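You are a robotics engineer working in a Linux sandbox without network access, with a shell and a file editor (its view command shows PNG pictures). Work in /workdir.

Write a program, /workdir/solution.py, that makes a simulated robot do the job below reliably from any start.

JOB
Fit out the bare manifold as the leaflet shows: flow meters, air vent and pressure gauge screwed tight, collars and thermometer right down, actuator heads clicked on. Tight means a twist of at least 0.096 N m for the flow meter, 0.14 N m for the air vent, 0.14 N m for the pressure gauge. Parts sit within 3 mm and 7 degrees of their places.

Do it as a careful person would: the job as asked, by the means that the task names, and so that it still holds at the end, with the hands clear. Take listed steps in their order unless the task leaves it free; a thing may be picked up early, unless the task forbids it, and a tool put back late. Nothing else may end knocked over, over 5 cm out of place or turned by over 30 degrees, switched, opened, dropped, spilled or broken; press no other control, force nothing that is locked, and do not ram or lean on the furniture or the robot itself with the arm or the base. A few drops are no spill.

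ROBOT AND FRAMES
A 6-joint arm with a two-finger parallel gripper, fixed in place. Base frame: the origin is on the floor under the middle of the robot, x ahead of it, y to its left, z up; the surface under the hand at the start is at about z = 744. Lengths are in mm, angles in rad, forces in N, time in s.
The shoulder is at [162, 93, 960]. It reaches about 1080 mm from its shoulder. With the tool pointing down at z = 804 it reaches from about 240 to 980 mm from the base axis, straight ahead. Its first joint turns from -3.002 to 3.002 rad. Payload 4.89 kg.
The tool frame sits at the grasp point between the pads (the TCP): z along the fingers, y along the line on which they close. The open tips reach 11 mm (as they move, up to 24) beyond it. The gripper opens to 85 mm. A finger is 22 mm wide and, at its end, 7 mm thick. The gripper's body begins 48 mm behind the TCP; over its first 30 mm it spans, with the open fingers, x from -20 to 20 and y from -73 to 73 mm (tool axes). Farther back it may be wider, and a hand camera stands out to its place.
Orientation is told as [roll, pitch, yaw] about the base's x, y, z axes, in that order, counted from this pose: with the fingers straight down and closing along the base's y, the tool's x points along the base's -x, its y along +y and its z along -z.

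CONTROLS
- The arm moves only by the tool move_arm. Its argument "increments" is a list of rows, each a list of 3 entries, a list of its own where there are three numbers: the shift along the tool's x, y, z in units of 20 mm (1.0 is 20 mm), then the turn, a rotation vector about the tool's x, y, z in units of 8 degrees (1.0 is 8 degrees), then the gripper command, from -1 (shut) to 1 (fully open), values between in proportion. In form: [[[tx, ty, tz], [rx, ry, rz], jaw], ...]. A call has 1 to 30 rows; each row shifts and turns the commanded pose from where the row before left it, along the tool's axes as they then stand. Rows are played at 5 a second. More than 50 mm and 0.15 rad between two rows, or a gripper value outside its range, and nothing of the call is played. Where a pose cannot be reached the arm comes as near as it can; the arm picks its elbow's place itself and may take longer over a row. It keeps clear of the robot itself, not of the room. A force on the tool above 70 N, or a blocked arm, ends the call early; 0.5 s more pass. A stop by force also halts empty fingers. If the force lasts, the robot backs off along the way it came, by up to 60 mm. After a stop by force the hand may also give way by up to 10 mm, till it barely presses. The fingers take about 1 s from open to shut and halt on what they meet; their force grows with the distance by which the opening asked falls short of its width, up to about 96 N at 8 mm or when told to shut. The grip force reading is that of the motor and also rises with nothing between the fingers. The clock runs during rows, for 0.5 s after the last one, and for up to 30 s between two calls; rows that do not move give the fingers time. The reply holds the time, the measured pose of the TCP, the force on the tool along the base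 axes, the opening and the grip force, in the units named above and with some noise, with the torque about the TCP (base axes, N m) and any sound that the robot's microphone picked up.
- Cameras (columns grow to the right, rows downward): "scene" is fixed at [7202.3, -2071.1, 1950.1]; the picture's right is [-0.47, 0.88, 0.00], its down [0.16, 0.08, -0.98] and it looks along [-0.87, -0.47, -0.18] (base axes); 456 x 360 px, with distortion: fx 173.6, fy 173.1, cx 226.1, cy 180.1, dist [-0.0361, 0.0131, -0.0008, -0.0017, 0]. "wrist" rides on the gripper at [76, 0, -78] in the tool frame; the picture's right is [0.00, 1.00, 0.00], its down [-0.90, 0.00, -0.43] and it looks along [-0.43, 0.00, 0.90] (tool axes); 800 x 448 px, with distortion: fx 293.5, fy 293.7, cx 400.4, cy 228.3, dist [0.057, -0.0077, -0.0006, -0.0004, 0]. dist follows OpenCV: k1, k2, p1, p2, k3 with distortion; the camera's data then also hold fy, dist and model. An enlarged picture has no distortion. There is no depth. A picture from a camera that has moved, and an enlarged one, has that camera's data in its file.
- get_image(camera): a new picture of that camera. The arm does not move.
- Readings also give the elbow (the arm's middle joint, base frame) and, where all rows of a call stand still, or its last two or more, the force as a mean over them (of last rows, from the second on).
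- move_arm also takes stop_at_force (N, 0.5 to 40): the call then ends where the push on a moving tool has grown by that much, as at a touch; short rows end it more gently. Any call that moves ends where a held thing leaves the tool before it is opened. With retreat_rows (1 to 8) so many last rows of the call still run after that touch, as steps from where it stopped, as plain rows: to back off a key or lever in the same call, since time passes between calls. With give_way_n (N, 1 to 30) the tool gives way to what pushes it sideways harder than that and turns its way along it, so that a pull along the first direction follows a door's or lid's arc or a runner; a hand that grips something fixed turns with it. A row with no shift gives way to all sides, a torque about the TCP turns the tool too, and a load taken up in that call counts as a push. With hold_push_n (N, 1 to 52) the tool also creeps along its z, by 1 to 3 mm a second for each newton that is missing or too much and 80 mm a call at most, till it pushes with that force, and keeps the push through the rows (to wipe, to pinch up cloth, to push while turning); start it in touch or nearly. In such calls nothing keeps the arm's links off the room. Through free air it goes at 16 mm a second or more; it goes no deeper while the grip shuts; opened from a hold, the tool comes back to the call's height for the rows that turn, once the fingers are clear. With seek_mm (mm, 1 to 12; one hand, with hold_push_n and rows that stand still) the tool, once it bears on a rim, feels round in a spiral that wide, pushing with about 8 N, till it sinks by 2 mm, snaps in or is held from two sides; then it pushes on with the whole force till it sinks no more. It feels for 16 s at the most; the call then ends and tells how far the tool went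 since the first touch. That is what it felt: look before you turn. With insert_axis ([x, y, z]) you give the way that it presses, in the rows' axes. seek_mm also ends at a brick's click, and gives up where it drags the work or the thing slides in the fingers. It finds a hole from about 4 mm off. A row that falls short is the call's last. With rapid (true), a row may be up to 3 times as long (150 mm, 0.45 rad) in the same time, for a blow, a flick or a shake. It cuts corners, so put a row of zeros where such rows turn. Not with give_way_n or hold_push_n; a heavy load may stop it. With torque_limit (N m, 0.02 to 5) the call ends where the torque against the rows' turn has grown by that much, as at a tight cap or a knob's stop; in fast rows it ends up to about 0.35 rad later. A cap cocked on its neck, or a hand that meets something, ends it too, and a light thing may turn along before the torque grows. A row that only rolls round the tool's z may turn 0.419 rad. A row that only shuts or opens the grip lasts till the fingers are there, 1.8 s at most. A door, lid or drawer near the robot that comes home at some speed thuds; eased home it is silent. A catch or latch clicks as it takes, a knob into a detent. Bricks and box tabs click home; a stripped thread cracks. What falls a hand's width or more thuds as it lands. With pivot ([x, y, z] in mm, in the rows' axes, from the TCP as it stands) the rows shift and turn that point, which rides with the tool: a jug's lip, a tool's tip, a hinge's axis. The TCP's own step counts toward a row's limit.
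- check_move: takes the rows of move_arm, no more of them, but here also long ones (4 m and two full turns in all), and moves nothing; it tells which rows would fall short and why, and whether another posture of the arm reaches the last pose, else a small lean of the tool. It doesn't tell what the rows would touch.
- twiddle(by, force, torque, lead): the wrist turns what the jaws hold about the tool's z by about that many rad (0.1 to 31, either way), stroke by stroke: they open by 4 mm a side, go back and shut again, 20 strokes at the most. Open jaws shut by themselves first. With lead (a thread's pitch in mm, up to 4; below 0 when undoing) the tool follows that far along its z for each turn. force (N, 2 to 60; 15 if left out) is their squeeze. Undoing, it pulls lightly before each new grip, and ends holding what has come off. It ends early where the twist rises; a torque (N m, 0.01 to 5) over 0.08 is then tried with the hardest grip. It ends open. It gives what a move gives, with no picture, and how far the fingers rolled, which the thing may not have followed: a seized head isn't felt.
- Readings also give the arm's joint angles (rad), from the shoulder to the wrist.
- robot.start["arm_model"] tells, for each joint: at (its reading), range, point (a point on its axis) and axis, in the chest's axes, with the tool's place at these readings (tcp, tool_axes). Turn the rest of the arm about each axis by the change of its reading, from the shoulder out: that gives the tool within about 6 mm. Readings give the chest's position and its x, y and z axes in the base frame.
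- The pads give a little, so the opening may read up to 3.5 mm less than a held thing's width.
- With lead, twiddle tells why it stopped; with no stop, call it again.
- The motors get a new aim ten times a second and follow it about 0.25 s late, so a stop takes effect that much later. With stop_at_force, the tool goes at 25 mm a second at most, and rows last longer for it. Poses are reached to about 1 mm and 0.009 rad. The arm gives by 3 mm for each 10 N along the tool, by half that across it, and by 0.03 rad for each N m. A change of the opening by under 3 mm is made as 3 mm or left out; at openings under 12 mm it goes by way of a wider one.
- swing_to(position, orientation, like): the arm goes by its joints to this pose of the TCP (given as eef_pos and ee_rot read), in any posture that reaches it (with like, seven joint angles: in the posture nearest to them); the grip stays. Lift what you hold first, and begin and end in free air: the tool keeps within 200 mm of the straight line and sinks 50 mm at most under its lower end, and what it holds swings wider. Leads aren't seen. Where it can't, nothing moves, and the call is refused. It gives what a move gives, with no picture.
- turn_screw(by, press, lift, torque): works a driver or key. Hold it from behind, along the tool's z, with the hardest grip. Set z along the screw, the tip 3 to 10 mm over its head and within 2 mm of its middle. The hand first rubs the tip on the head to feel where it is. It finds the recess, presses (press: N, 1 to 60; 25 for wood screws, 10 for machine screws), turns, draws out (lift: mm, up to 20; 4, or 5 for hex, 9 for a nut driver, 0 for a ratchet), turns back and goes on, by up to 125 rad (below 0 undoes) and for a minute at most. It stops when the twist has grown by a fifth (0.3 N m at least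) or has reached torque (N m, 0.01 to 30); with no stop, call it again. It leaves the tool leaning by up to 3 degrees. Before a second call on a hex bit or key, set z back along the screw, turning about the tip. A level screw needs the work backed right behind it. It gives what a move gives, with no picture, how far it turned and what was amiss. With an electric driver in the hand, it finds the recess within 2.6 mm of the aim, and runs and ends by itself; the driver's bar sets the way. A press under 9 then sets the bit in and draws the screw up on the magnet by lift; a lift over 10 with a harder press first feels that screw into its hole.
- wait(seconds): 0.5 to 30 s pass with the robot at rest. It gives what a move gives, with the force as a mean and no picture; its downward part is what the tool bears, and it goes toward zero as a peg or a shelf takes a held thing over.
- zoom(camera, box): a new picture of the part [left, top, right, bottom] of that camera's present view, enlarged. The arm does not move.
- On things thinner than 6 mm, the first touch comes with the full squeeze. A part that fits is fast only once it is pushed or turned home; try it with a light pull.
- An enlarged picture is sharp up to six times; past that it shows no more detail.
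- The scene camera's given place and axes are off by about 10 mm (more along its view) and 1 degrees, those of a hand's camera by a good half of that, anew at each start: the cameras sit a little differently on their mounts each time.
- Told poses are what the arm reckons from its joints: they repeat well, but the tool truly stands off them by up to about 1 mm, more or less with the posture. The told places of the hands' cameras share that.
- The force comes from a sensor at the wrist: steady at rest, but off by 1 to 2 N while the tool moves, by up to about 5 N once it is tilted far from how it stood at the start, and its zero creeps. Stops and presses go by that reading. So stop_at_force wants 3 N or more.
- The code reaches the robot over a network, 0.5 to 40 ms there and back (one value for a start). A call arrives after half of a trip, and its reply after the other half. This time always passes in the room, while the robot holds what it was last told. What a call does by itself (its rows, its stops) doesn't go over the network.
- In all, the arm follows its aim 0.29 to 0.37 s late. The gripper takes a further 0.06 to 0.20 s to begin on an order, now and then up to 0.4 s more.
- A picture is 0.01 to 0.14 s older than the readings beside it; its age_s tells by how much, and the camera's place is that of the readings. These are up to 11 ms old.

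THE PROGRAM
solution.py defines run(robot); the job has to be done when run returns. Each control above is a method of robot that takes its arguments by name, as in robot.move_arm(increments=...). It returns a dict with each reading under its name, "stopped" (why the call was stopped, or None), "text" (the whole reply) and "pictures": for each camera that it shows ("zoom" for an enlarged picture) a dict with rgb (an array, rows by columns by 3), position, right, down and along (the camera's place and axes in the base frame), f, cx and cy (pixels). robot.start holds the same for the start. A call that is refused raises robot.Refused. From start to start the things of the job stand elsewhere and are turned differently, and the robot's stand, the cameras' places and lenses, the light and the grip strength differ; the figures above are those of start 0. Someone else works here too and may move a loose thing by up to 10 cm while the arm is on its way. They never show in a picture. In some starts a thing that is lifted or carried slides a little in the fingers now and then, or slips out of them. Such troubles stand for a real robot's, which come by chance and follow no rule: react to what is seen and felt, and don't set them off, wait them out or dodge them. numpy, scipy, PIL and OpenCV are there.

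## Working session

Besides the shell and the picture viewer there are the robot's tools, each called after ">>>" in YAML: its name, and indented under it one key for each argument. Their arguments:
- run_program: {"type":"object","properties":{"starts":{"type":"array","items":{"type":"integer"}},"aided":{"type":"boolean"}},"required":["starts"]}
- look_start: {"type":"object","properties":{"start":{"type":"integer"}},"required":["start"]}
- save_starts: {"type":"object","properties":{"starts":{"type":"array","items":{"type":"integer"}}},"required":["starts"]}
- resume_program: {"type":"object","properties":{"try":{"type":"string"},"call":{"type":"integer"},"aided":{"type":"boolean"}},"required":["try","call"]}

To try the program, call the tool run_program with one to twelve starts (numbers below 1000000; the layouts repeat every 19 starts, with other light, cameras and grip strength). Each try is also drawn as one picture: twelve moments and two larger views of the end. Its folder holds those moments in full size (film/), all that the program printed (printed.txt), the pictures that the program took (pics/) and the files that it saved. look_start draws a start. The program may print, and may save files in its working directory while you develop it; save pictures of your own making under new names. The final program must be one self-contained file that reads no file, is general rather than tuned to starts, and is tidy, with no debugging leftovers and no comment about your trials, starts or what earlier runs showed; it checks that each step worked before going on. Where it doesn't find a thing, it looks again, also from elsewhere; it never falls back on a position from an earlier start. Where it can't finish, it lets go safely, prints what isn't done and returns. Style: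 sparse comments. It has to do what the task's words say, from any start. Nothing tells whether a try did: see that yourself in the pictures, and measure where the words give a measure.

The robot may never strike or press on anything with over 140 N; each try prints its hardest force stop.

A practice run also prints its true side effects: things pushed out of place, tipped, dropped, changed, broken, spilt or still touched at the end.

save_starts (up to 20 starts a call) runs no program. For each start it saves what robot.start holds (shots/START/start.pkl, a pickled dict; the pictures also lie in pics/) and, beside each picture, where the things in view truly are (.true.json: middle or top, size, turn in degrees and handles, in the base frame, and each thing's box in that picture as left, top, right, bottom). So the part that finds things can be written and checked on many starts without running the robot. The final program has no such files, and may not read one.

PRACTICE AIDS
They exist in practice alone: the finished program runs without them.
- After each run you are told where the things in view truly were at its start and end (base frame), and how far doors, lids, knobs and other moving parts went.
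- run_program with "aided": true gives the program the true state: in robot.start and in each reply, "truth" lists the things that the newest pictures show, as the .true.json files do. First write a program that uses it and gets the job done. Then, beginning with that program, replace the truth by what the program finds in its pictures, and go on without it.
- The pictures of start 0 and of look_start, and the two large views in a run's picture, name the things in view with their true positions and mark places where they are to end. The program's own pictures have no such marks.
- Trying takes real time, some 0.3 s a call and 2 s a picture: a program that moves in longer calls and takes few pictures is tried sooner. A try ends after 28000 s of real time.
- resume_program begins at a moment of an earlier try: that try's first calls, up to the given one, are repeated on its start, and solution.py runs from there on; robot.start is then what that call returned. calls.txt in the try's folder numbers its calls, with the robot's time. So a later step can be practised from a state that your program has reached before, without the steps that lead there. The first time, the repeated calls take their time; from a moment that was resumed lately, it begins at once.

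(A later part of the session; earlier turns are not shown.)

```bash
cd /workdir && wc -l src/*.py && cat build.sh && cat src/a_head.py src/b_camera.py src/c_shapes.py
```

```text
   96 src/a_head.py
  138 src/b_camera.py
  192 src/c_shapes.py
  183 src/d_fit.py
  215 src/e_hand.py
   81 src/f_scene.py
  141 src/g_plan.py
  345 src/h_job.py
   77 src/z_debug.py
 1468 total
#!/bin/bash
cd /workdir; cat src/[a-y]_*.py > solution.py; [ "$1" = final ] || cat src/z_debug.py >> solution.py; python -m py_compile solution.py && rm -rf __pycache__ && wc -l solution.py
"""Fits out the heating manifold: flow meters, collars, vent, gauge, thermometer, heads.

Lengths are in mm. Every part is a body of revolution, placed by its foot and its axis.
"""
import re
from collections import namedtuple
from dataclasses import dataclass, replace
from functools import cached_property, lru_cache
from itertools import combinations, compress, groupby, islice, permutations, product

import cv2
import numpy as np
from scipy.optimize import least_squares
from scipy.sparse import coo_matrix
from scipy.sparse.csgraph import connected_components
from scipy.spatial import ConvexHull
from scipy.spatial.transform import Rotation

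UP = np.array([0., 0., 1.])
DEG = np.pi / 180
ROUGH_TABLE_HEIGHT = 744.


# ---------------------------------------------------------------- geometry

def length(v):
    return np.linalg.norm(v, axis=-1)


def unit(v):
    return v / (length(v)[..., None] + 1e-12)


def turn(rotvec):
    return Rotation.from_rotvec(rotvec).as_matrix()


def rotvec(matrix):
    return Rotation.from_matrix(matrix).as_rotvec()


def angle(a, b):
    return np.arccos(np.clip(unit(a) @ unit(b), -1, 1))


def bearing(v):
    return np.arctan2(v[1], v[0])


def heading(yaw, lean=np.pi / 2):
    return np.array([np.cos(yaw) * np.sin(lean), np.sin(yaw) * np.sin(lean), np.cos(lean)])


def frame(z, toward):
    """Axes with the given z and with x on the side of `toward`."""
    x = toward + [1e-6, 2e-6, 3e-6]
    x = unit(x - z * (x @ z))
    return np.array([x, np.cross(z, x), z]).T


def pointing(yaw, tilt=0.):
    """Tool axes with the fingers down, then swung by `tilt` toward `yaw`."""
    return turn(yaw * UP) @ turn([0, -tilt, 0]) @ np.diag([-1., 1., -1.])


def lattice(middle, reach, step):
    """A level square of points."""
    line = np.arange(-reach, reach + 1e-6, step, dtype=np.float32)
    x, y = np.meshgrid(line, line)
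    return np.dstack([x, y, 0 * x]) + np.float32(middle)


def ring(radius):
    return np.uint8(abs(length(lattice([0, 0, 0], int(radius) + 1, 1)) - radius) < .5)


def blur(image, sigma):
    return cv2.GaussianBlur(image, (0, 0), sigma)


def peaks(score, spacing, count, least=0.):
    """Indices of the highest local maxima."""
    top = (score >= cv2.dilate(score, np.ones((2 * spacing + 1,) * 2, np.uint8))) & (score > least)
    order = np.argsort(-score[top])[:count]
    return tuple(np.argwhere(top)[order].T)


def distance(points, solids):
    """Signed distance to the nearest solid; each is (middle, axes, half size, is a cylinder)."""
    middle, axes, half, is_round = (np.array(column, np.float32) for column in zip(*solids))
    x, y, z = np.moveaxis(axes.transpose(0, 2, 1) @ (np.float32(points).T - middle[:, :, None]), 1, 0)
    is_round = is_round[:, None]
    out = np.array([np.sqrt(x * x + is_round * y * y), abs(y) * (1 - is_round), abs(z)]) - half.T[:, :, None]
    return (np.sqrt((np.maximum(out, 0) ** 2).sum(0)) + np.minimum(out.max(0), 0)).min(0)


# ---------------------------------------------------------------- camera

class Camera:
    """What the pictures tell about the wrist camera: its mounting error and colour cast."""

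    def __init__(self):
        self.twist, self.shift = np.eye(3), np.zeros(3)
        self.cast = np.zeros(3, np.float32)

    def balance(self, views):
        """Takes the gripper's own body for neutral grey."""
        hand = views[0].blind > 0
        tones = np.float32([v.tone[hand] for v in views]) / View.TONE_UNIT
        tints = tones - tones.mean(2, keepdims=True)
        change = length(tints.std(0))
        self.cast = np.median(tints.mean(0)[change <= np.median(change)], 0)

    def calibrate(self, views):
        """Finds the mounting under which the views agree; returns the points that they share."""
        first = np.cumsum([0] + [len(v.features[0]) for v in views])
        owner = np.repeat(np.arange(len(views)), np.diff(first))
        sights = np.vstack([v.features[0] for v in views])
        axes = np.array([v.told_axes for v in views])[owner]
        places = np.array([v.told_place for v in views])[owner]
        pairs = np.vstack([views[i].matches(views[j]) + first[[i, j]]
                           for i, j in combinations(range(len(views)), 2)])
        spread = np.array([.02, .02, .02, 10, 10, 15])
        pixel = 1 / views[0].focal[0]

        def rays(u, k):
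            local = sights[k] @ turn(u[:3] * spread[:3]).T
            return places[k] + axes[k] @ (u[3:] * spread[3:]), np.einsum('nij,nj->ni', axes[k], local)

        def skew(u, pairs):
            (o1, d1), (o2, d2) = rays(u, pairs[:, 0]), rays(u, pairs[:, 1])
            n1, n2 = np.cross(o2 - o1, d1), np.cross(o2 - o1, d2)
            return (n1 * d2).sum(1) / (np.hypot(length(n1), length(n2)) + 1e-9) / pixel

        def meet(u):
            o, d = rays(u, used)
            across = np.eye(3) - d[:, :, None] * d[:, None, :]
            lhs = (gather @ across.reshape(-1, 9)).reshape(-1, 3, 3) + 1e-9 * np.eye(3)
            rhs = gather @ np.einsum('nij,nj->ni', across, o)
            points = np.linalg.solve(lhs, rhs[:, :, None])[:, :, 0]
            return points, np.einsum('nij,nj->ni', across, unit(points[track] - o)) / pixel, lhs

        u = np.zeros(6)
        pairs = pairs[abs(skew(u, pairs)) < 25]
        for scale in (3, .7):
            u = least_squares(lambda u: np.r_[skew(u, pairs), u], u, loss='cauchy', f_scale=scale).x
        pairs = pairs[abs(skew(u, pairs)) < 1.2]
        links = coo_matrix((np.ones(len(pairs)), tuple(pairs.T)), shape=(len(sights),) * 2)
        label = connected_components(links, directed=False)[1]
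        used = np.unique(pairs)
        track = np.unique(label[used], return_inverse=True)[1]
        gather = coo_matrix((np.ones(len(used)), (track, np.arange(len(used))))).tocsr()
        u = least_squares(lambda u: np.r_[meet(u)[1].ravel(), .3 * u], u, loss='cauchy', f_scale=.4).x
        self.twist, self.shift = turn(u[:3] * spread[:3]), u[3:] * spread[3:]
        points, miss, firmness = meet(u)
        return points[(gather @ (length(miss) > 1.) == 0) & (np.linalg.eigvalsh(firmness)[:, 0] > .008)]


class View:
    """One picture of the wrist camera, looked up by points in the base frame."""
    TONE_UNIT = 10000.

    def __init__(self, picture, camera, hand_corners):
        self.rgb = np.ascontiguousarray(picture['rgb'], np.uint8)
        self.camera, self.hand_corners = camera, hand_corners
        self.told_place = np.array(picture['position'], float)
        self.told_axes = turn(rotvec(np.array([picture['right'], picture['down'], picture['along']]).T))
        self.focal = np.float32([picture['f'], picture.get('fy', picture['f'])])
        self.middle = np.float32([picture['cx'], picture['cy']]) - np.float32(.5)
        self.distortion = np.float32(picture.get('dist', np.zeros(5)))

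    @property
    def place(self):
        return self.told_place + self.told_axes @ self.camera.shift

    def project(self, points):
        axes = self.told_axes @ self.camera.twist
        q = np.float32(axes.T) @ (np.float32(points).reshape(-1, 3) - np.float32(self.place)).T
        x, y = np.clip(q[:2] / np.maximum(q[2], 1), -2.2, 2.2)
        if self.distortion.any():
            k1, k2, p1, p2 = self.distortion[:4]
            r2 = np.minimum(x * x + y * y, 3.5)
            gain = 1 + r2 * (k1 + r2 * k2) + 2 * (p1 * y + p2 * x)
            x, y = x * gain + p2 * r2, y * gain + p1 * r2
        pixels = np.stack([x * self.focal[0] + self.middle[0], y * self.focal[1] + self.middle[1]], -1)
        return pixels.reshape(np.shape(points)[:-1] + (2,))

    def tones(self, pixels):
        """White-balanced log colours."""
        tone = cv2.remap(self.tone, pixels, None, cv2.INTER_LINEAR, borderMode=cv2.BORDER_REPLICATE)
        return np.float32(tone) / np.float32(self.TONE_UNIT) - self.camera.cast

    def shows(self, pixels):
        return cv2.remap(self.blind, pixels, None, cv2.INTER_NEAREST, borderValue=1) == 0

    @cached_property
    def tone(self):
        return np.uint16(np.log(blur(np.float32(self.rgb), .7) + 12) * self.TONE_UNIT)

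    @cached_property
    def blind(self):
        mask = np.zeros(self.rgb.shape[:2], np.uint8)
        for corners in self.project(self.hand_corners):
            cv2.fillConvexPoly(mask, cv2.convexHull(np.int32(corners)), 1)
        return cv2.dilate(mask, np.ones((9, 9), np.uint8))

    @cached_property
    def grain(self):
        """Edge direction as a doubled-angle vector that is near 1000 long on any clear edge."""
        tone = blur(np.float32(self.tone) / self.TONE_UNIT, max(.6, self.focal[0] / 700))
        gx, gy = cv2.Sobel(tone, -1, 1, 0, scale=1 / 8), cv2.Sobel(tone, -1, 0, 1, scale=1 / 8)
        xx, xy, yy = (cv2.transform(g, np.ones((1, 3))) for g in (gx * gx, gx * gy, gy * gy))
        power = xx + yy + max(6 * np.percentile((xx + yy)[::4, ::4], 40), 1e-4)
        return np.int16(1000 * np.dstack([(xx - yy) / power, 2 * xy / power]))

    @cached_property
    def features(self):
        grey = cv2.createCLAHE(2., (8, 4)).apply(cv2.cvtColor(self.rgb, cv2.COLOR_RGB2GRAY))
        clear = 1 - cv2.dilate(self.blind, np.ones((41, 41), np.uint8))
        sift = cv2.SIFT_create(1500, contrastThreshold=.02, enable_precise_upscale=True)
        spots, marks = sift.detectAndCompute(grey, clear)
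        flat = (np.array([s.pt for s in spots]) - self.middle) / self.focal
        flat = cv2.undistortPointsIter(flat[:, None], np.eye(3), self.distortion, None, None,
                                       (cv2.TERM_CRITERIA_COUNT, 20, 0))[:, 0]
        return unit(np.c_[flat, np.ones(len(flat))]), np.sqrt(marks / marks.sum(1, keepdims=True))

    def matches(self, other):
        alike = self.features[1] @ other.features[1].T
        own, best = np.arange(len(alike)), alike.argmax(1)
        mutual, top = alike.argmax(0)[best] == own, alike[own, best]
        alike[own, best] = 0
        return np.c_[own, best][mutual & (1 - top < .7 * (1 - alike.max(1)))]


# ---------------------------------------------------------------- shapes

# Log colour of each surface: red less blue, red less green, lightness; then their spreads.
COLOURS = dict(brass=(.72, .19, -.5, .25, .13, .4), white=(0, 0, 0, .15, .09, .42),
               grey=(0, 0, -.6, .15, .09, .38), black=(0, 0, -1.3, .18, .1, .42),
               clear=(.03, .02, -.1, .16, .13, .4), red=(1.2, 1., -.8, .55, .4, .6),
               blue=(-.8, -.35, -.9, .4, .3, .5))


# What a shape shows from one side: weighted edges, weighted coloured patches, points just beside it.
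Aspect = namedtuple('Aspect', 'points directions weights patches colours rarity beside')


class Shape:
    """A profile of (radius, height[, colour from here on]), turned about its axis."""

    def __init__(self, *profile):
        self.corners = np.array([p[:2] for p in profile], float)
        names = []
        for p in profile[:-1]:
            names.append(p[2] if len(p) > 2 else names[-1])
        self.names, self.colours = np.array(names), np.float32([COLOURS[n] for n in names])
        self.starts, self.sides = self.corners[:-1], np.diff(self.corners, axis=0)
        self.normals = unit(self.sides[:, ::-1] * [1, -1])
        self.offsets = (self.normals * self.starts).sum(1)
        self.radius, self.height = self.corners.max(0)
        self.aspects = {}

    def hit(self, eye, points):
        """Where the rays through the points first meet the shape (1 at the point), and on which side."""
        d, (nr, nz) = points - eye, self.normals.T
        k, m = self.offsets - nz * eye[2], d[:, 2:] * nz
        a = nr ** 2 * (d[:, :2] ** 2).sum(1, keepdims=True) - m ** 2 + 1e-12
        b = nr ** 2 * (d[:, :2] @ eye[:2])[:, None] + k * m
        root = np.sqrt(np.maximum(b * b - a * (nr ** 2 * (eye[:2] @ eye[:2]) - k ** 2), 0))
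        t = np.array([-b - root, -b + root]) / a
        r = np.hypot(eye[0] + t * d[:, :1], eye[1] + t * d[:, 1:2]) - self.starts[:, 0]
        z = eye[2] + t * d[:, 2:] - self.starts[:, 1]
        along = (r * self.sides[:, 0] + z * self.sides[:, 1]) / length(self.sides) ** 2
        t = np.where((abs(r * nr + z * nz) < .01) & (along >= 0) & (along <= 1), t, 9).min(0)
        return t.min(1), t.argmin(1)

    def lines(self, eye, step):
        """Points and directions of all rims and side outlines for an eye in the x-z plane."""
        points, directions = [], []
        for (r, z), side, (nr, nz), offset in zip(self.starts, self.sides, self.normals, self.offsets):
            for a in np.linspace(0, 2 * np.pi, int(2 * np.pi * r / step), endpoint=False):
                points.append([r * np.cos(a), r * np.sin(a), z])
                directions.append([-np.sin(a), np.cos(a), 0])
            if abs(offset - nz * eye[2]) < abs(nr * eye[0]):
                c, count = (offset - nz * eye[2]) / (nr * eye[0]), round(length(side) / step)
                for s, i in product((-np.sqrt(1 - c * c), np.sqrt(1 - c * c)), range(count)):
                    ri, zi = (r, z) + side * (i + .5) / count
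                    points.append([ri * c, ri * s, zi])
                    directions.append([side[0] * c, side[0] * s, side[1]])
        return np.array(points), unit(np.array(directions))

    def aspect(self, slant, distance):
        key = round(slant / (3 * DEG)), round(5 * np.log(max(distance, 50)))
        if key not in self.aspects:
            out, middle = heading(0, key[0] * 3 * DEG), UP * self.height / 2
            eye = middle + np.exp(key[1] / 5) * out
            points, directions = self.lines(eye, 2.5)
            across = np.cross(directions, unit(points - eye))
            (t1, s1), (t2, s2) = (self.hit(eye, points + k * unit(across)) for k in (-.3, .3))
            depth = length(points - eye)
            sharp = (abs(t1 - t2) * depth > 5) | (self.names[s1] != self.names[s2])
            fold = 1 - (self.normals[s1] * self.normals[s2]).sum(1)
            weights = np.where(sharp, 1, .4 * np.minimum(fold, 1)) * length(across)
            seen = ((1 - self.hit(eye, points)[0]) * depth < .3) & (weights > .15)
            beside = (points + 3.5 * unit(across) * np.sign(t2 - t1)[:, None])[seen & sharp][::2]
            size = np.hypot(self.radius, self.height / 2)
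            screen = middle + lattice([0, 0, 0], size, size / 9.5).reshape(-1, 3) @ frame(out, UP).T
            t, side = self.hit(eye, screen)
            patches, side = (eye + t[:, None] * (screen - eye))[t < 9], side[t < 9]
            rarity = (self.names[side] == self.names[side, None]).mean(0) ** -.5
            self.aspects[key] = Aspect(points[seen], directions[seen], weights[seen], patches,
                                       self.colours[side], rarity, beside[self.hit(eye, beside)[0] == 9])
        return self.aspects[key]

    @cached_property
    def skin(self):
        points = []
        for start, side in zip(self.starts, self.sides):
            for r, z in np.linspace(start, start + side, int(length(side) / 6) + 1, endpoint=False):
                points += [r * heading(a) + z * UP
                           for a in np.linspace(0, 2 * np.pi, int(1.2 * r) + 1, endpoint=False)]
        return np.array(points)


@dataclass(eq=False)
class Body:
    shape: Shape
    foot: np.ndarray
    axis: np.ndarray
    scale: float
    score: float = 0.

    def at(self, height):
        return self.foot + self.axis * height * self.scale

    @property
    def middle(self):
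        return self.at(self.shape.height / 2)

    @property
    def top(self):
        return self.at(self.shape.height)

    @cached_property
    def skin(self):
        return self.foot + self.scale * self.shape.skin @ frame(self.axis, UP).T

    @cached_property
    def solids(self):
        axes = frame(self.axis, UP)
        return [(self.at(z + dz / 2), axes, self.scale * np.array([r + max(dr, 0), r, dz / 2]), True)
                for (r, z), (dr, dz) in zip(self.shape.starts, self.shape.sides) if dz > 2]

    def moved(self, shift, rotation=np.eye(3), about=0., grow=1.):
        return replace(self, foot=about + grow * rotation @ (self.foot - about) + shift,
                       axis=rotation @ self.axis, scale=grow * self.scale)

    def seen_from(self, view):
        out = view.place - self.middle
        aspect = self.shape.aspect(angle(out, self.axis), length(out) / self.scale)
        axes = frame(self.axis, out).T
        points, patches, beside = (self.foot + self.scale * p @ axes
                                   for p in (aspect.points, aspect.patches, aspect.beside))
        return aspect._replace(points=points, patches=patches, beside=beside, directions=aspect.directions @ axes)


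METER = Shape((0, 0, 'brass'), (7, 0), (7, 9.9), (12.8, 9.9), (12.8, 21.7), (9.8, 21.7, 'black'),
              (9.8, 32), (7.7, 32, 'clear'), (7.7, 67.6), (5.8, 70.7), (0, 70.7))
COLLAR = Shape((10.6, 1.2, 'red'), (11.8, 0), (15, 0), (15, 13.1), (11.4, 13.1), (10.6, 12.3), (10.6, 1.2))
VENT = Shape((0, 0, 'brass'), (6, 0), (6, 9.9), (9.2, 9.9), (9.2, 18), (15.4, 22), (15.4, 51.9),
             (16.5, 51.9), (16.5, 58.3), (4.2, 60, 'black'), (4.2, 68.6), (0, 68.6))
GAUGE = Shape((0, 0, 'brass'), (5, 0), (5, 9.9), (7, 9.9), (7, 19, 'black'), (20, 19), (20, 39),
              (17.9, 40.2, 'white'), (0, 40.2))
THERMOMETER = Shape((0, 0, 'grey'), (2, 0), (3.45, 3.4), (3.45, 23.5), (16.1, 23.5), (16.9, 24.3),
                    (16.9, 35.3), (15.8, 36.4), (14.9, 36.4, 'white'), (0, 36.4))
HEAD = Shape((0, 12, 'black'), (15, 12), (15, 0, 'white'), (18.4, 0), (18.4, 1.2, 'grey'),
             (18.4, 8.5, 'white'), (19.8, 10.2), (19.8, 44.5), (17.3, 49.4), (8.1, 49.4, 'blue'),
             (8.1, 53), (0, 53))


def socket(outer, bore, height):
    return Shape((outer, -height, 'brass'), (outer, 0), (bore, 0), (bore, -height, 'black'), (0, -height))


METER_PORT, VENT_PORT = socket(12.2, 8, 11), socket(10.1, 6.5, 11.8)
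GAUGE_PORT, POCKET = socket(8.7, 5.1, 11.6), socket(7.7, 3.9, 23.5)
VALVE = Shape((13.9, -9, 'brass'), (13.9, -1.2), (12.7, 0), (0, 0))

# The mouths on the manifold: x runs along the flow bar to its closed end, z up from the table.
MOUTHS = [(METER_PORT, -53, 0, 109.4), (METER_PORT, 0, 0, 109.4), (METER_PORT, 53, 0, 109.4),
          (VENT_PORT, 115.7, 0, 109.6), (GAUGE_PORT, 119.3, -96.3, 80.8), (POCKET, -110.4, 0, 123.2),
          (VALVE, -53, -96.3, 84.5), (VALVE, 0, -96.3, 84.5), (VALVE, 53, -96.3, 84.5)]


@dataclass(eq=False)
class Kind:
    name: str
    mouths: tuple        # where on the manifold it belongs
    mark: tuple          # height and radius of a piece whose colour stands out from wood and brass
    rests: tuple         # leans, in degrees, at which it may be found
    lays: tuple          # leans at which it can be put down
    grip: tuple          # lower end, upper end and radius of the band that the pads take
    tips: tuple          # heights for the fingertips in a grip from straight above
    sunk: float          # how far below the mouth its foot ends
    entry: float         # how far below the mouth its foot is once it has found its way in
    stored: float = 0.   # height of its foot when it stands in a block
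    twist: float = 0.    # N m that count as tight
    shoulder: tuple = ()


KINDS = {
    METER: Kind('flow meter', (0, 1, 2), mark=(46, 8), rests=(92,), lays=(92,), grip=(21.7, 32, 9.8),
                tips=(23.4,), sunk=9.9, entry=3, stored=19, twist=.096),
    COLLAR: Kind('collar', (0, 1, 2), mark=(9, 14), rests=(0, 90), lays=(0,), grip=(0, 13.1, 15),
                 tips=(3, 5), sunk=-11.8, entry=-19),
    VENT: Kind('air vent', (3,), mark=(64.5, 4.5), rests=(88,), lays=(88,), grip=(48, 58.3, 16.5),
               tips=(36,), sunk=9.9, entry=3, stored=19, twist=.14),
    GAUGE: Kind('pressure gauge', (4,), mark=(30, 18), rests=(0, 52, 90, 180), lays=(52, 90), grip=(19, 39, 20),
                tips=(20,), sunk=9.9, entry=3, stored=19, twist=.14),
    THERMOMETER: Kind('thermometer', (5,), mark=(29, 13), rests=(0, 35, 60, 92, 180), lays=(60, 85, 95),
                      grip=(24.3, 35.3, 16.9), tips=(21, 26, 29.5), sunk=23.5, entry=6, stored=5.5),
    HEAD: Kind('actuator head', (7, 8, 6), mark=(26, 20), rests=(0, 90, 170), lays=(0, 90), grip=(10.2, 44.5, 19.8),
               tips=(20,), sunk=9, entry=-2.5)}
LEAD = 1.5  # of the threads
```

```bash
cd /workdir && cat src/d_fit.py src/e_hand.py
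```

```text
# ---------------------------------------------------------------- matching shapes to pictures

def agreement(bodies, views, shifts=np.zeros((1, 3))):
    """How well edges, colours and a wood-coloured background bear the bodies out, for each shift."""
    sums, counts = np.zeros((2, 3, len(shifts)))
    for view, body in product(views, bodies):
        slide = view.project(np.r_[[body.middle], body.middle + shifts])
        slide = (slide[1:] - slide[0])[:, None]
        aspect = body.seen_from(view)
        on_edge, on_patch, beside = (view.project(p) + slide for p in (aspect.points, aspect.patches, aspect.beside))
        weights = aspect.weights * view.shows(on_edge), aspect.rarity * view.shows(on_patch), view.shows(beside)

        x, y = unit(view.project(aspect.points + aspect.directions) + slide[0] - on_edge[0]).T
        grain = cv2.remap(view.grain, on_edge, None, cv2.INTER_LINEAR)
        edges = (grain[..., 0] * (y * y - x * x) - grain[..., 1] * 2 * x * y) / 1000

        r, g, b = cv2.split(view.tones(on_patch))
        misfit = np.dstack([r - b, r - g, (r + g + b) / 3]) - aspect.colours[:, :3]
        misfit[..., 2] -= np.average(misfit[..., 2], 1, weights[1] + 1e-9)[:, None]
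        colours = 1 / (1 + (length(misfit / aspect.colours[:, 3:]) / 2) ** 4)

        r, g, b = cv2.split(view.tones(beside))
        background = np.clip((r - b) / .22, .3, 1)

        sums += [(w * value).sum(1) for w, value in zip(weights, (edges, colours, background))]
        counts += [w.sum(1) for w in weights]
    return sums / (counts + 5)


def fit(bodies, views, windows, freedom, axes=np.eye(3)):
    """Moves the bodies as one onto the edges that lie within the shrinking windows.

    `freedom` is how far they may go: shifts along the axes, turns about them, and growth.
    """
    freedom, total = np.array(freedom) + 1e-6, np.zeros(7)
    for window in windows:
        about = np.mean([b.middle for b in bodies], 0)
        rows, misses, trust = [np.zeros((0, 7))], [[]], [[]]
        for view, body in product(views, bodies):
            points, directions, weights = body.seen_from(view)[:3]
            normals = unit(np.cross(directions, points - view.place))
            step = length(body.middle - view.place) / view.focal[0] / 2
            reach = int(window / step) + 3
            line = step * np.arange(-reach, reach + 1)
            comb = points[:, None] + line[:, None] * normals[:, None]
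            pixels = [view.project(comb + k * directions[:, None]) for k in (0, -.8, .8)]
            value = np.exp(sum(view.tones(p) for p in pixels) / 3)
            change = length(value[:, 2:] - value[:, :-2])
            slope = change / value.mean((1, 2))[:, None] * np.exp(-.5 * (line[1:-1] / window) ** 2)
            crest = (change[:, 1:-1] >= change[:, :-2]) & (change[:, 1:-1] > change[:, 2:])
            i, k = np.arange(len(points)), (slope[:, 1:-1] * crest).argmax(1) + 1
            a, b, c = change[i, k - 1], change[i, k], change[i, k + 1]
            misses.append(line[k + 1] + step * np.clip((c - a) / (4 * b - 2 * a - 2 * c + 1e-6), -.5, .5))
            trust.append(weights * crest[i, k - 1] * view.shows(pixels[0])[i, k + 1]
                         * slope[i, k] ** 2 / (slope[i, k] ** 2 + .08 ** 2) / (.15 + step ** 2))
            rows.append(np.c_[normals @ axes, np.cross(points - about, normals) @ axes,
                              ((points - about) * normals).sum(1)])
        rows, misses, trust = np.vstack(rows), np.concatenate(misses), np.concatenate(trust)
        move = np.zeros(7)
        for slack in (1, .5, .3, .25, .25):
            weighted = rows.T * trust / (1 + ((misses - rows @ move) / (slack * window + .1)) ** 2) / 8
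            move = np.linalg.solve(weighted @ rows + np.diag(freedom ** -2), weighted @ misses - total / freedom ** 2)
        total += move
        bodies = [b.moved(axes @ move[:3], turn(axes @ move[3:6]), about, 1 + move[6]) for b in bodies]
    return bodies


def find_manifold(views, middle, reach, tables):
    """The best fitting set of mouths, from pairs of dark holes in light rims, and its score."""
    step, rise = 1.5, MOUTHS[0][3]
    grid = lattice([middle[0], middle[1], rise], reach, step)
    rim = ring(10.3 / step)
    best, table = np.zeros((2,) + grid.shape[:2], np.float32)
    for height in tables:
        holes = 0
        for view in views:
            pixels = view.project(grid + np.float32(height * UP))
            red, green, blue = cv2.split(view.tones(pixels))
            brass = np.clip(cv2.filter2D(green - blue, -1, rim / rim.sum()) / .4, 0, 1) ** 2
            holes = holes + np.clip(cv2.erode(red, rim) - blur(red, 1.5), 0, .6) * brass * view.shows(pixels)
        table[holes > best] = height
        best = np.maximum(best, holes)
    spots = peaks(blur(best, 1), 8, 14)
    found, top = None, 0
    for (a, b), (i, j) in product(permutations(grid[spots] + table[spots][:, None] * UP, 2),
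                                  ((0, 2), (0, 3), (1, 3), (0, 1))):
        scale = length(b - a) / (MOUTHS[j][1] - MOUTHS[i][1])
        if .85 < scale < 1.22 and abs(a[2] - b[2]) < 10:
            axes = turn(bearing(b - a) * UP)
            origin = (a + b) / 2 - scale * axes @ np.add(MOUTHS[i][1:], MOUTHS[j][1:]) / 2
            mouths = [Body(shape, origin + scale * axes @ place, UP, scale) for shape, *place in MOUTHS]
            score = np.prod(agreement(mouths, views)[:2])
            if score > .6 * top:
                mouths = fit(mouths, views, (3, 2), (5, 5, 5, 0, 0, .05, .03))
                score = np.prod(agreement(mouths, views)[:2])
                score *= np.any([v.shows(v.project([[m.foot for m in mouths]])) for v in views], 0).mean()
            if score > top:
                found, top = mouths, score
    return found, top


def best_views(views, point, count):
    showing = [v for v in views if v.shows(v.project(lattice(point, 12, 24))).all()]
    return sorted(showing, key=lambda v: angle(v.place - point, UP))[:count]


def standing_out(views, grid, radius, shape):
    """How much a spot of this radius, in the colour of the part's mark, stands out at each grid point."""
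    total, count = 0, .15
    for view in views:
        pixels = view.project(grid)
        weight = view.shows(pixels) * unit(np.float32(view.place) - grid)[..., 2] ** 3
        r, g, b = cv2.split(view.tones(pixels))
        warm = .6 if shape in (VENT, METER) else .3
        odd = np.clip((r - g - .45) / .3 if shape is COLLAR else 1.2 * (1 - (r - b) / warm), 0, 1)
        total, count = total + weight * odd, count + weight
    odd = np.float32(total / count)
    around = cv2.filter2D(odd, -1, ring(1.6 * radius + 2) / ring(1.6 * radius + 2).sum())
    return blur(odd, .45 * radius) ** 2 * np.maximum(blur(odd, .45 * radius) - around, 0) * (1 - around)


def settle(body, views, windows, judges=None):
    """The body fitted to the views and scored by the judges among them."""
    body = fit([body], views, windows, (6, 6, 6, .2, .2, .2, 0))[0]
    if body.shape is COLLAR and body.axis[2] < 0:
        body = replace(body, foot=body.top, axis=-body.axis)
    if angle(body.axis, UP) < (5 if body.shape is COLLAR else 2.5) * DEG:
        body = replace(body, foot=body.middle - UP * length(body.middle - body.foot), axis=UP)
        body = fit([body], views, windows[-1:], (6, 6, 6, 0, 0, 0, 0))[0]
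    return replace(body, score=np.prod(agreement([body], judges or views)))


def guesses_at(shape, scale, mark, lean, views):
    """The two best ways for a part to lie at this lean with its mark near the point."""
    shifts, tried = lattice([0, 0, 0], 10, 2).reshape(-1, 3), []
    for yaw in np.linspace(0, 2 * np.pi, 1 + int(15 * np.sin(lean)), endpoint=False):
        axis = heading(yaw, lean)
        body = Body(shape, mark - axis * scale * KINDS[shape].mark[0], axis, scale)
        score = np.prod(agreement([body], views, shifts), 0)
        tried.append(replace(body.moved(shifts[score.argmax()]), score=score.max()))
    return sorted(tried, key=lambda b: -b.score)[:2]


def mark_height(shape, lean):
    return KINDS[shape].mark[0] * np.cos(lean) - (shape.corners @ [-np.sin(lean), np.cos(lean)]).min()


def rest_guesses(body, views, scene):
    ground = scene.ground(body.at(KINDS[body.shape].mark[0])[None])[0]
    return [guess for lean in np.array(KINDS[body.shape].rests) * DEG for guess in
            guesses_at(body.shape, body.scale, ground + UP * body.scale * mark_height(body.shape, lean), lean, views)]


def find_parts(shape, views, scene, middle, reach, fallen):
    """Likely places of this part about `middle`: in its block and, if `fallen`, anywhere else."""
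    kind, step, scale = KINDS[shape], 3, scene.scale
    table = lattice([*middle[:2], scene.table], reach, step)
    rests = [(0, table + UP * kind.stored * scale)] if kind.stored else []
    rests += [(lean * DEG, scene.ground(table)) for lean in kind.rests if fallen]
    guesses = []
    for lean, ground in rests:
        marks = np.float32(ground + UP * scale * mark_height(shape, lean))
        marks = marks[peaks(standing_out(views, marks, kind.mark[1] / step, shape), 4, 80, .003)]
        for mark in marks[distance(marks, scene.fixtures) > 3][:14 if lean else 40]:
            guesses += guesses_at(shape, scale, mark, lean, best_views(views, mark, 3))
    return [settle(b, best_views(views, b.middle, 5), (4, 3, 2, 1.5))
            for b in sorted(guesses, key=lambda b: -b.score)[:30]]


def find_in_hand(body, view, axes):
    """The held body, which can only have slid and turned in the plane of the pads."""
    shifts = lattice([0, 0, 0], 15, 1.5).reshape(-1, 3)[:, [0, 2, 1]] @ axes.T
    grip, guesses = body.at(np.mean(KINDS[body.shape].grip[:2])), []
    for swing in np.arange(-42, 43, 6) * DEG:
        guess = body.moved(0, turn(swing * axes[:, 1]), grip)
        score = np.prod(agreement([guess], [view], shifts)[:2], 0)
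        guesses.append(replace(guess.moved(shifts[score.argmax()]), score=score.max()))
    fits = [fit([guess], [view], (2.5, 1.5, 1, .7), (3, .7, 3, 0, .15, 0, 0), axes)[0]
            for guess in [body] + sorted(guesses, key=lambda b: -b.score)[:4]]
    fits = [replace(b, score=np.prod(agreement([b], [view])[:2])) for b in fits]
    return max(fits, key=lambda b: b.score + .03 * (b is fits[0]))


# ---------------------------------------------------------------- the robot

SHOULDER = np.array([60., 0., 960.])
UPPER_ARM, FOREARM, SIDE_STEP, WRIST_LINK, HAND_LENGTH = 425., 392., 134., 100., 242.
GIVE = np.array([.15, .15, .3])  # mm per N along the tool's axes
OPEN = 85.


class Setback(Exception):
    """A step did not work out."""


@dataclass(eq=False)
class Pose:
    place: np.ndarray
    axes: np.ndarray

    def shifted(self, shift):
        return Pose(self.place + shift, self.axes)

    def backed(self, by):
        return self.shifted(-by * self.axes[:, 2])

    def turned(self, by, about):
        return Pose(about + turn(by) @ (self.place - about), turn(by) @ self.axes)

    def carries(self, held):
        """A body given in tool axes, in the base frame."""
        return held.moved(self.place, self.axes)

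    def bringing(self, held, target):
        """The pose nearest to this one at which the held body coincides with the target."""
        now = self.axes @ held.axis
        axes = turn(unit(np.cross(now, target.axis + 1e-7)) * angle(now, target.axis)) @ self.axes
        return Pose(target.foot - axes @ held.foot, axes)

    @property
    def tilt(self):
        return angle(self.axes[:, 2], -UP)

    @cached_property
    def wrist(self):
        """The wrist's middle, the arm's sideways direction, and the fifth joint's axis."""
        middle = self.place - HAND_LENGTH * self.axes[:, 2]
        out = (middle - SHOULDER)[:2]
        side = heading(bearing(out) + np.arccos(min(1, SIDE_STEP / length(out))))
        return middle, side, unit(np.cross(self.axes[:, 2], side))

    @property
    def roll(self):
        """The last joint's angle."""
        return np.arctan2(self.wrist[2] @ self.axes[:, 1], -self.wrist[2] @ self.axes[:, 0])

    @property
    def in_reach(self):
        middle, side, link = self.wrist
        return (215 < length(middle - WRIST_LINK * link - SIDE_STEP * side - SHOULDER) < UPPER_ARM + FOREARM - 6
                and abs(self.roll) < 2.95 and abs(side @ self.axes[:, 2]) < .9)

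    def toward(self, other, share):
        """A pose on the way to the other; the last joint goes the way that its limits allow."""
        z, goal = self.axes[:, 2], other.axes[:, 2]
        pose = Pose(self.place + share * (other.place - self.place),
                    turn(unit(np.cross(z, goal)) * angle(z, goal) * share) @ self.axes)
        return pose.turned(pose.axes[:, 2] * (self.roll + share * (other.roll - self.roll) - pose.roll), pose.place)

    def way_to(self, other, stride, swing=.13):
        count = int(max(length(other.place - self.place) / stride,
                        length(rotvec(self.axes.T @ other.axes)) / swing)) + 1
        while True:
            way = [self.toward(other, (k + 1) / count) for k in range(count)]
            if count > 99 or all(length(rotvec(a.axes.T @ b.axes)) <= swing for a, b in zip([self] + way, way)):
                return way
            count += 1 + count // 8


def tip_reach(gap):
    """How far the fingertips stand beyond the TCP at this opening."""
    return np.sqrt(57.15 ** 2 - (gap / 2 - 6) ** 2) - 33


def finger_boxes(gap):
    """Opposite corners, in tool axes, of boxes that hold the fingers and their links."""
    y, tip = gap / 2, tip_reach(gap)
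    finger = np.array([[(-11, y, tip - 14), (11, y + 9, tip)],
                       [(-11, y, tip - 38), (11, y + 16, tip - 14)],
                       [(-14, y + 1, tip - 52), (14, y + 31, tip - 38)],
                       [(-20, min(y, 12), -90), (20, max(y + 31, 64), tip - 52)]])
    return np.r_[finger, finger * [1, -1, 1]]


def box_points(a, b, spacing):
    lines = [np.linspace(p, q, int(abs(q - p) / spacing) + 2) for p, q in zip(a, b)]
    points = np.array(list(product(*lines)))
    return points[((points == a) | (points == b)).any(1)]


@lru_cache(maxsize=None)
def hand_points(gap):
    """Points on the hand in tool axes, and the room that each wants."""
    y, tip = gap / 2, tip_reach(gap)
    pads = [(x * (8 if back == 0 else 11), side * (y + out * (7 + back / 4.2)), tip - back)
            for x, side, out, back in product((-1, -.5, 0, .5, 1), (-1, 1), (0, 1), (0, 3, 9, 16, 23, 30, 38))]
    boxes = [*finger_boxes(gap)[[2, 3, 6, 7]], [(-20, -12, -60), (20, 12, -48)],
             [(64, -24, -125), (104, 24, -70)], [(-67, -26, -128), (64, 26, -69)]]
    body = [box_points(a, b, 15) for a, b in boxes]
    body.append([43 * heading(a * DEG) - back * UP for a in range(0, 360, 24) for back in range(72, 210, 19)])
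    points = np.vstack([pads] + body)
    return points, np.where(np.arange(len(points)) < len(pads), 1.3, 5.)


def arm_points(pose):
    """Balls that cover the wrist and the forearm."""
    middle, side, link = pose.wrist
    knee = middle - WRIST_LINK * link
    end = knee - SIDE_STEP * side
    span = length(end - SHOULDER)
    ahead = (end - SHOULDER) / span
    along = (UPPER_ARM ** 2 - FOREARM ** 2 + span ** 2) / (2 * span)
    elbow = SHOULDER + along * ahead + np.sqrt(max(UPPER_ARM ** 2 - along ** 2, 0)) * np.cross(ahead, side)
    points = np.vstack([np.linspace(middle - 18 * pose.axes[:, 2], knee - 18 * link, 4),
                        np.linspace(knee, end, 4), np.linspace(end, elbow, 9)])
    return points, np.full(len(points), 58.)


class Arm:
    """Moves the tool. Rows build on the commanded pose, so that pose is tracked as `aim`."""

    def __init__(self, robot):
        self.robot, self.reading = robot, robot.start
        self.opening, self.force_zero, self.clicked = OPEN, np.zeros(3), False
        self.anchor()

    @property
    def pose(self):
        axes = Rotation.from_euler('xyz', self.reading['ee_rot']).as_matrix() @ pointing(0)
        return Pose(np.array(self.reading['eef_pos'], float), axes)

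    @property
    def gap(self):
        return self.reading['finger_gap']

    @property
    def force(self):
        return self.reading['contact_force'] - self.force_zero

    def anchor(self):
        self.aim, self.checks = self.pose, 0

    def tare(self):
        self.force_zero = np.array(self.reading['contact_force'], float)

    def rest(self):
        self.reading = self.robot.wait(seconds=.5)

    def play(self, poses, **options):
        """One row for each pose; returns why the arm stopped early, if it did."""
        for k in range(0, len(poses), 30):
            rows = []
            for pose in poses[k:k + 30]:
                rows.append([((pose.place - self.aim.place) @ self.aim.axes / 20).tolist(),
                             (rotvec(self.aim.axes.T @ pose.axes) / (8 * DEG)).round(9).tolist(),
                             2 * self.opening / OPEN - 1])
                self.aim = pose
            self.reading = self.robot.move_arm(increments=rows, **options)
            self.clicked |= bool(re.search('heard:.*(snap|click)', self.reading['text']))
            if self.reading['stopped'] or 'hold_push_n' in options:
                self.anchor()
                return self.reading['stopped']
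        return None

    def move(self, *stops, stride=40.):
        """Through free air; raises unless the last stop is reached."""
        for _ in range(2):
            way = [self.aim]
            for stop in stops:
                way += way[-1].way_to(stop, stride) + [stop]
            stopped = self.play(way[1:])
            if stopped:
                raise Setback(stopped)
            off, twist = self.pose.place - self.aim.place, rotvec(self.pose.axes @ self.aim.axes.T)
            if length(off) < 1.6 and length(twist) < .02:
                self.checks = min(self.checks + 1, 6)
                self.aim = self.aim.shifted(off / self.checks).turned(twist / self.checks, self.aim.place)
                return
            self.anchor()
            if length(off) > 20:
                break
            stops = stops[-1:]
        raise Setback('the arm fell short of its pose')

    def feel(self, goal, force, stride=4.):
        """Slowly to the goal; tells whether something was touched on the way."""
        return bool(self.play(self.aim.way_to(goal, stride) + [goal], stop_at_force=force))

    def bear_down(self, force):
        """One step toward pressing straight down with this force and with none to the sides."""
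        step = self.aim.axes @ (GIVE * ((self.force - force * UP) @ self.aim.axes))
        goal = self.aim.shifted(step)
        self.play(self.aim.way_to(goal, 2.5) + [goal])

    def grip(self, opening):
        self.opening = float(np.clip(opening, 0, OPEN))
        self.play([self.aim])

    def can_follow(self, *stops):
        """Asks the robot, which knows its own body, whether it gets through these poses."""
        way = [self.aim]
        for stop in stops:
            way += way[-1].way_to(stop, 250, .7)
        rows = [[((b.place - a.place) @ a.axes / 20).tolist(), (rotvec(a.axes.T @ b.axes) / (8 * DEG)).tolist(),
                 2 * self.opening / OPEN - 1] for a, b in zip(way, way[1:])]
        return len(rows) <= 30 and not self.robot.check_move(increments=rows).get('would fall short')
```

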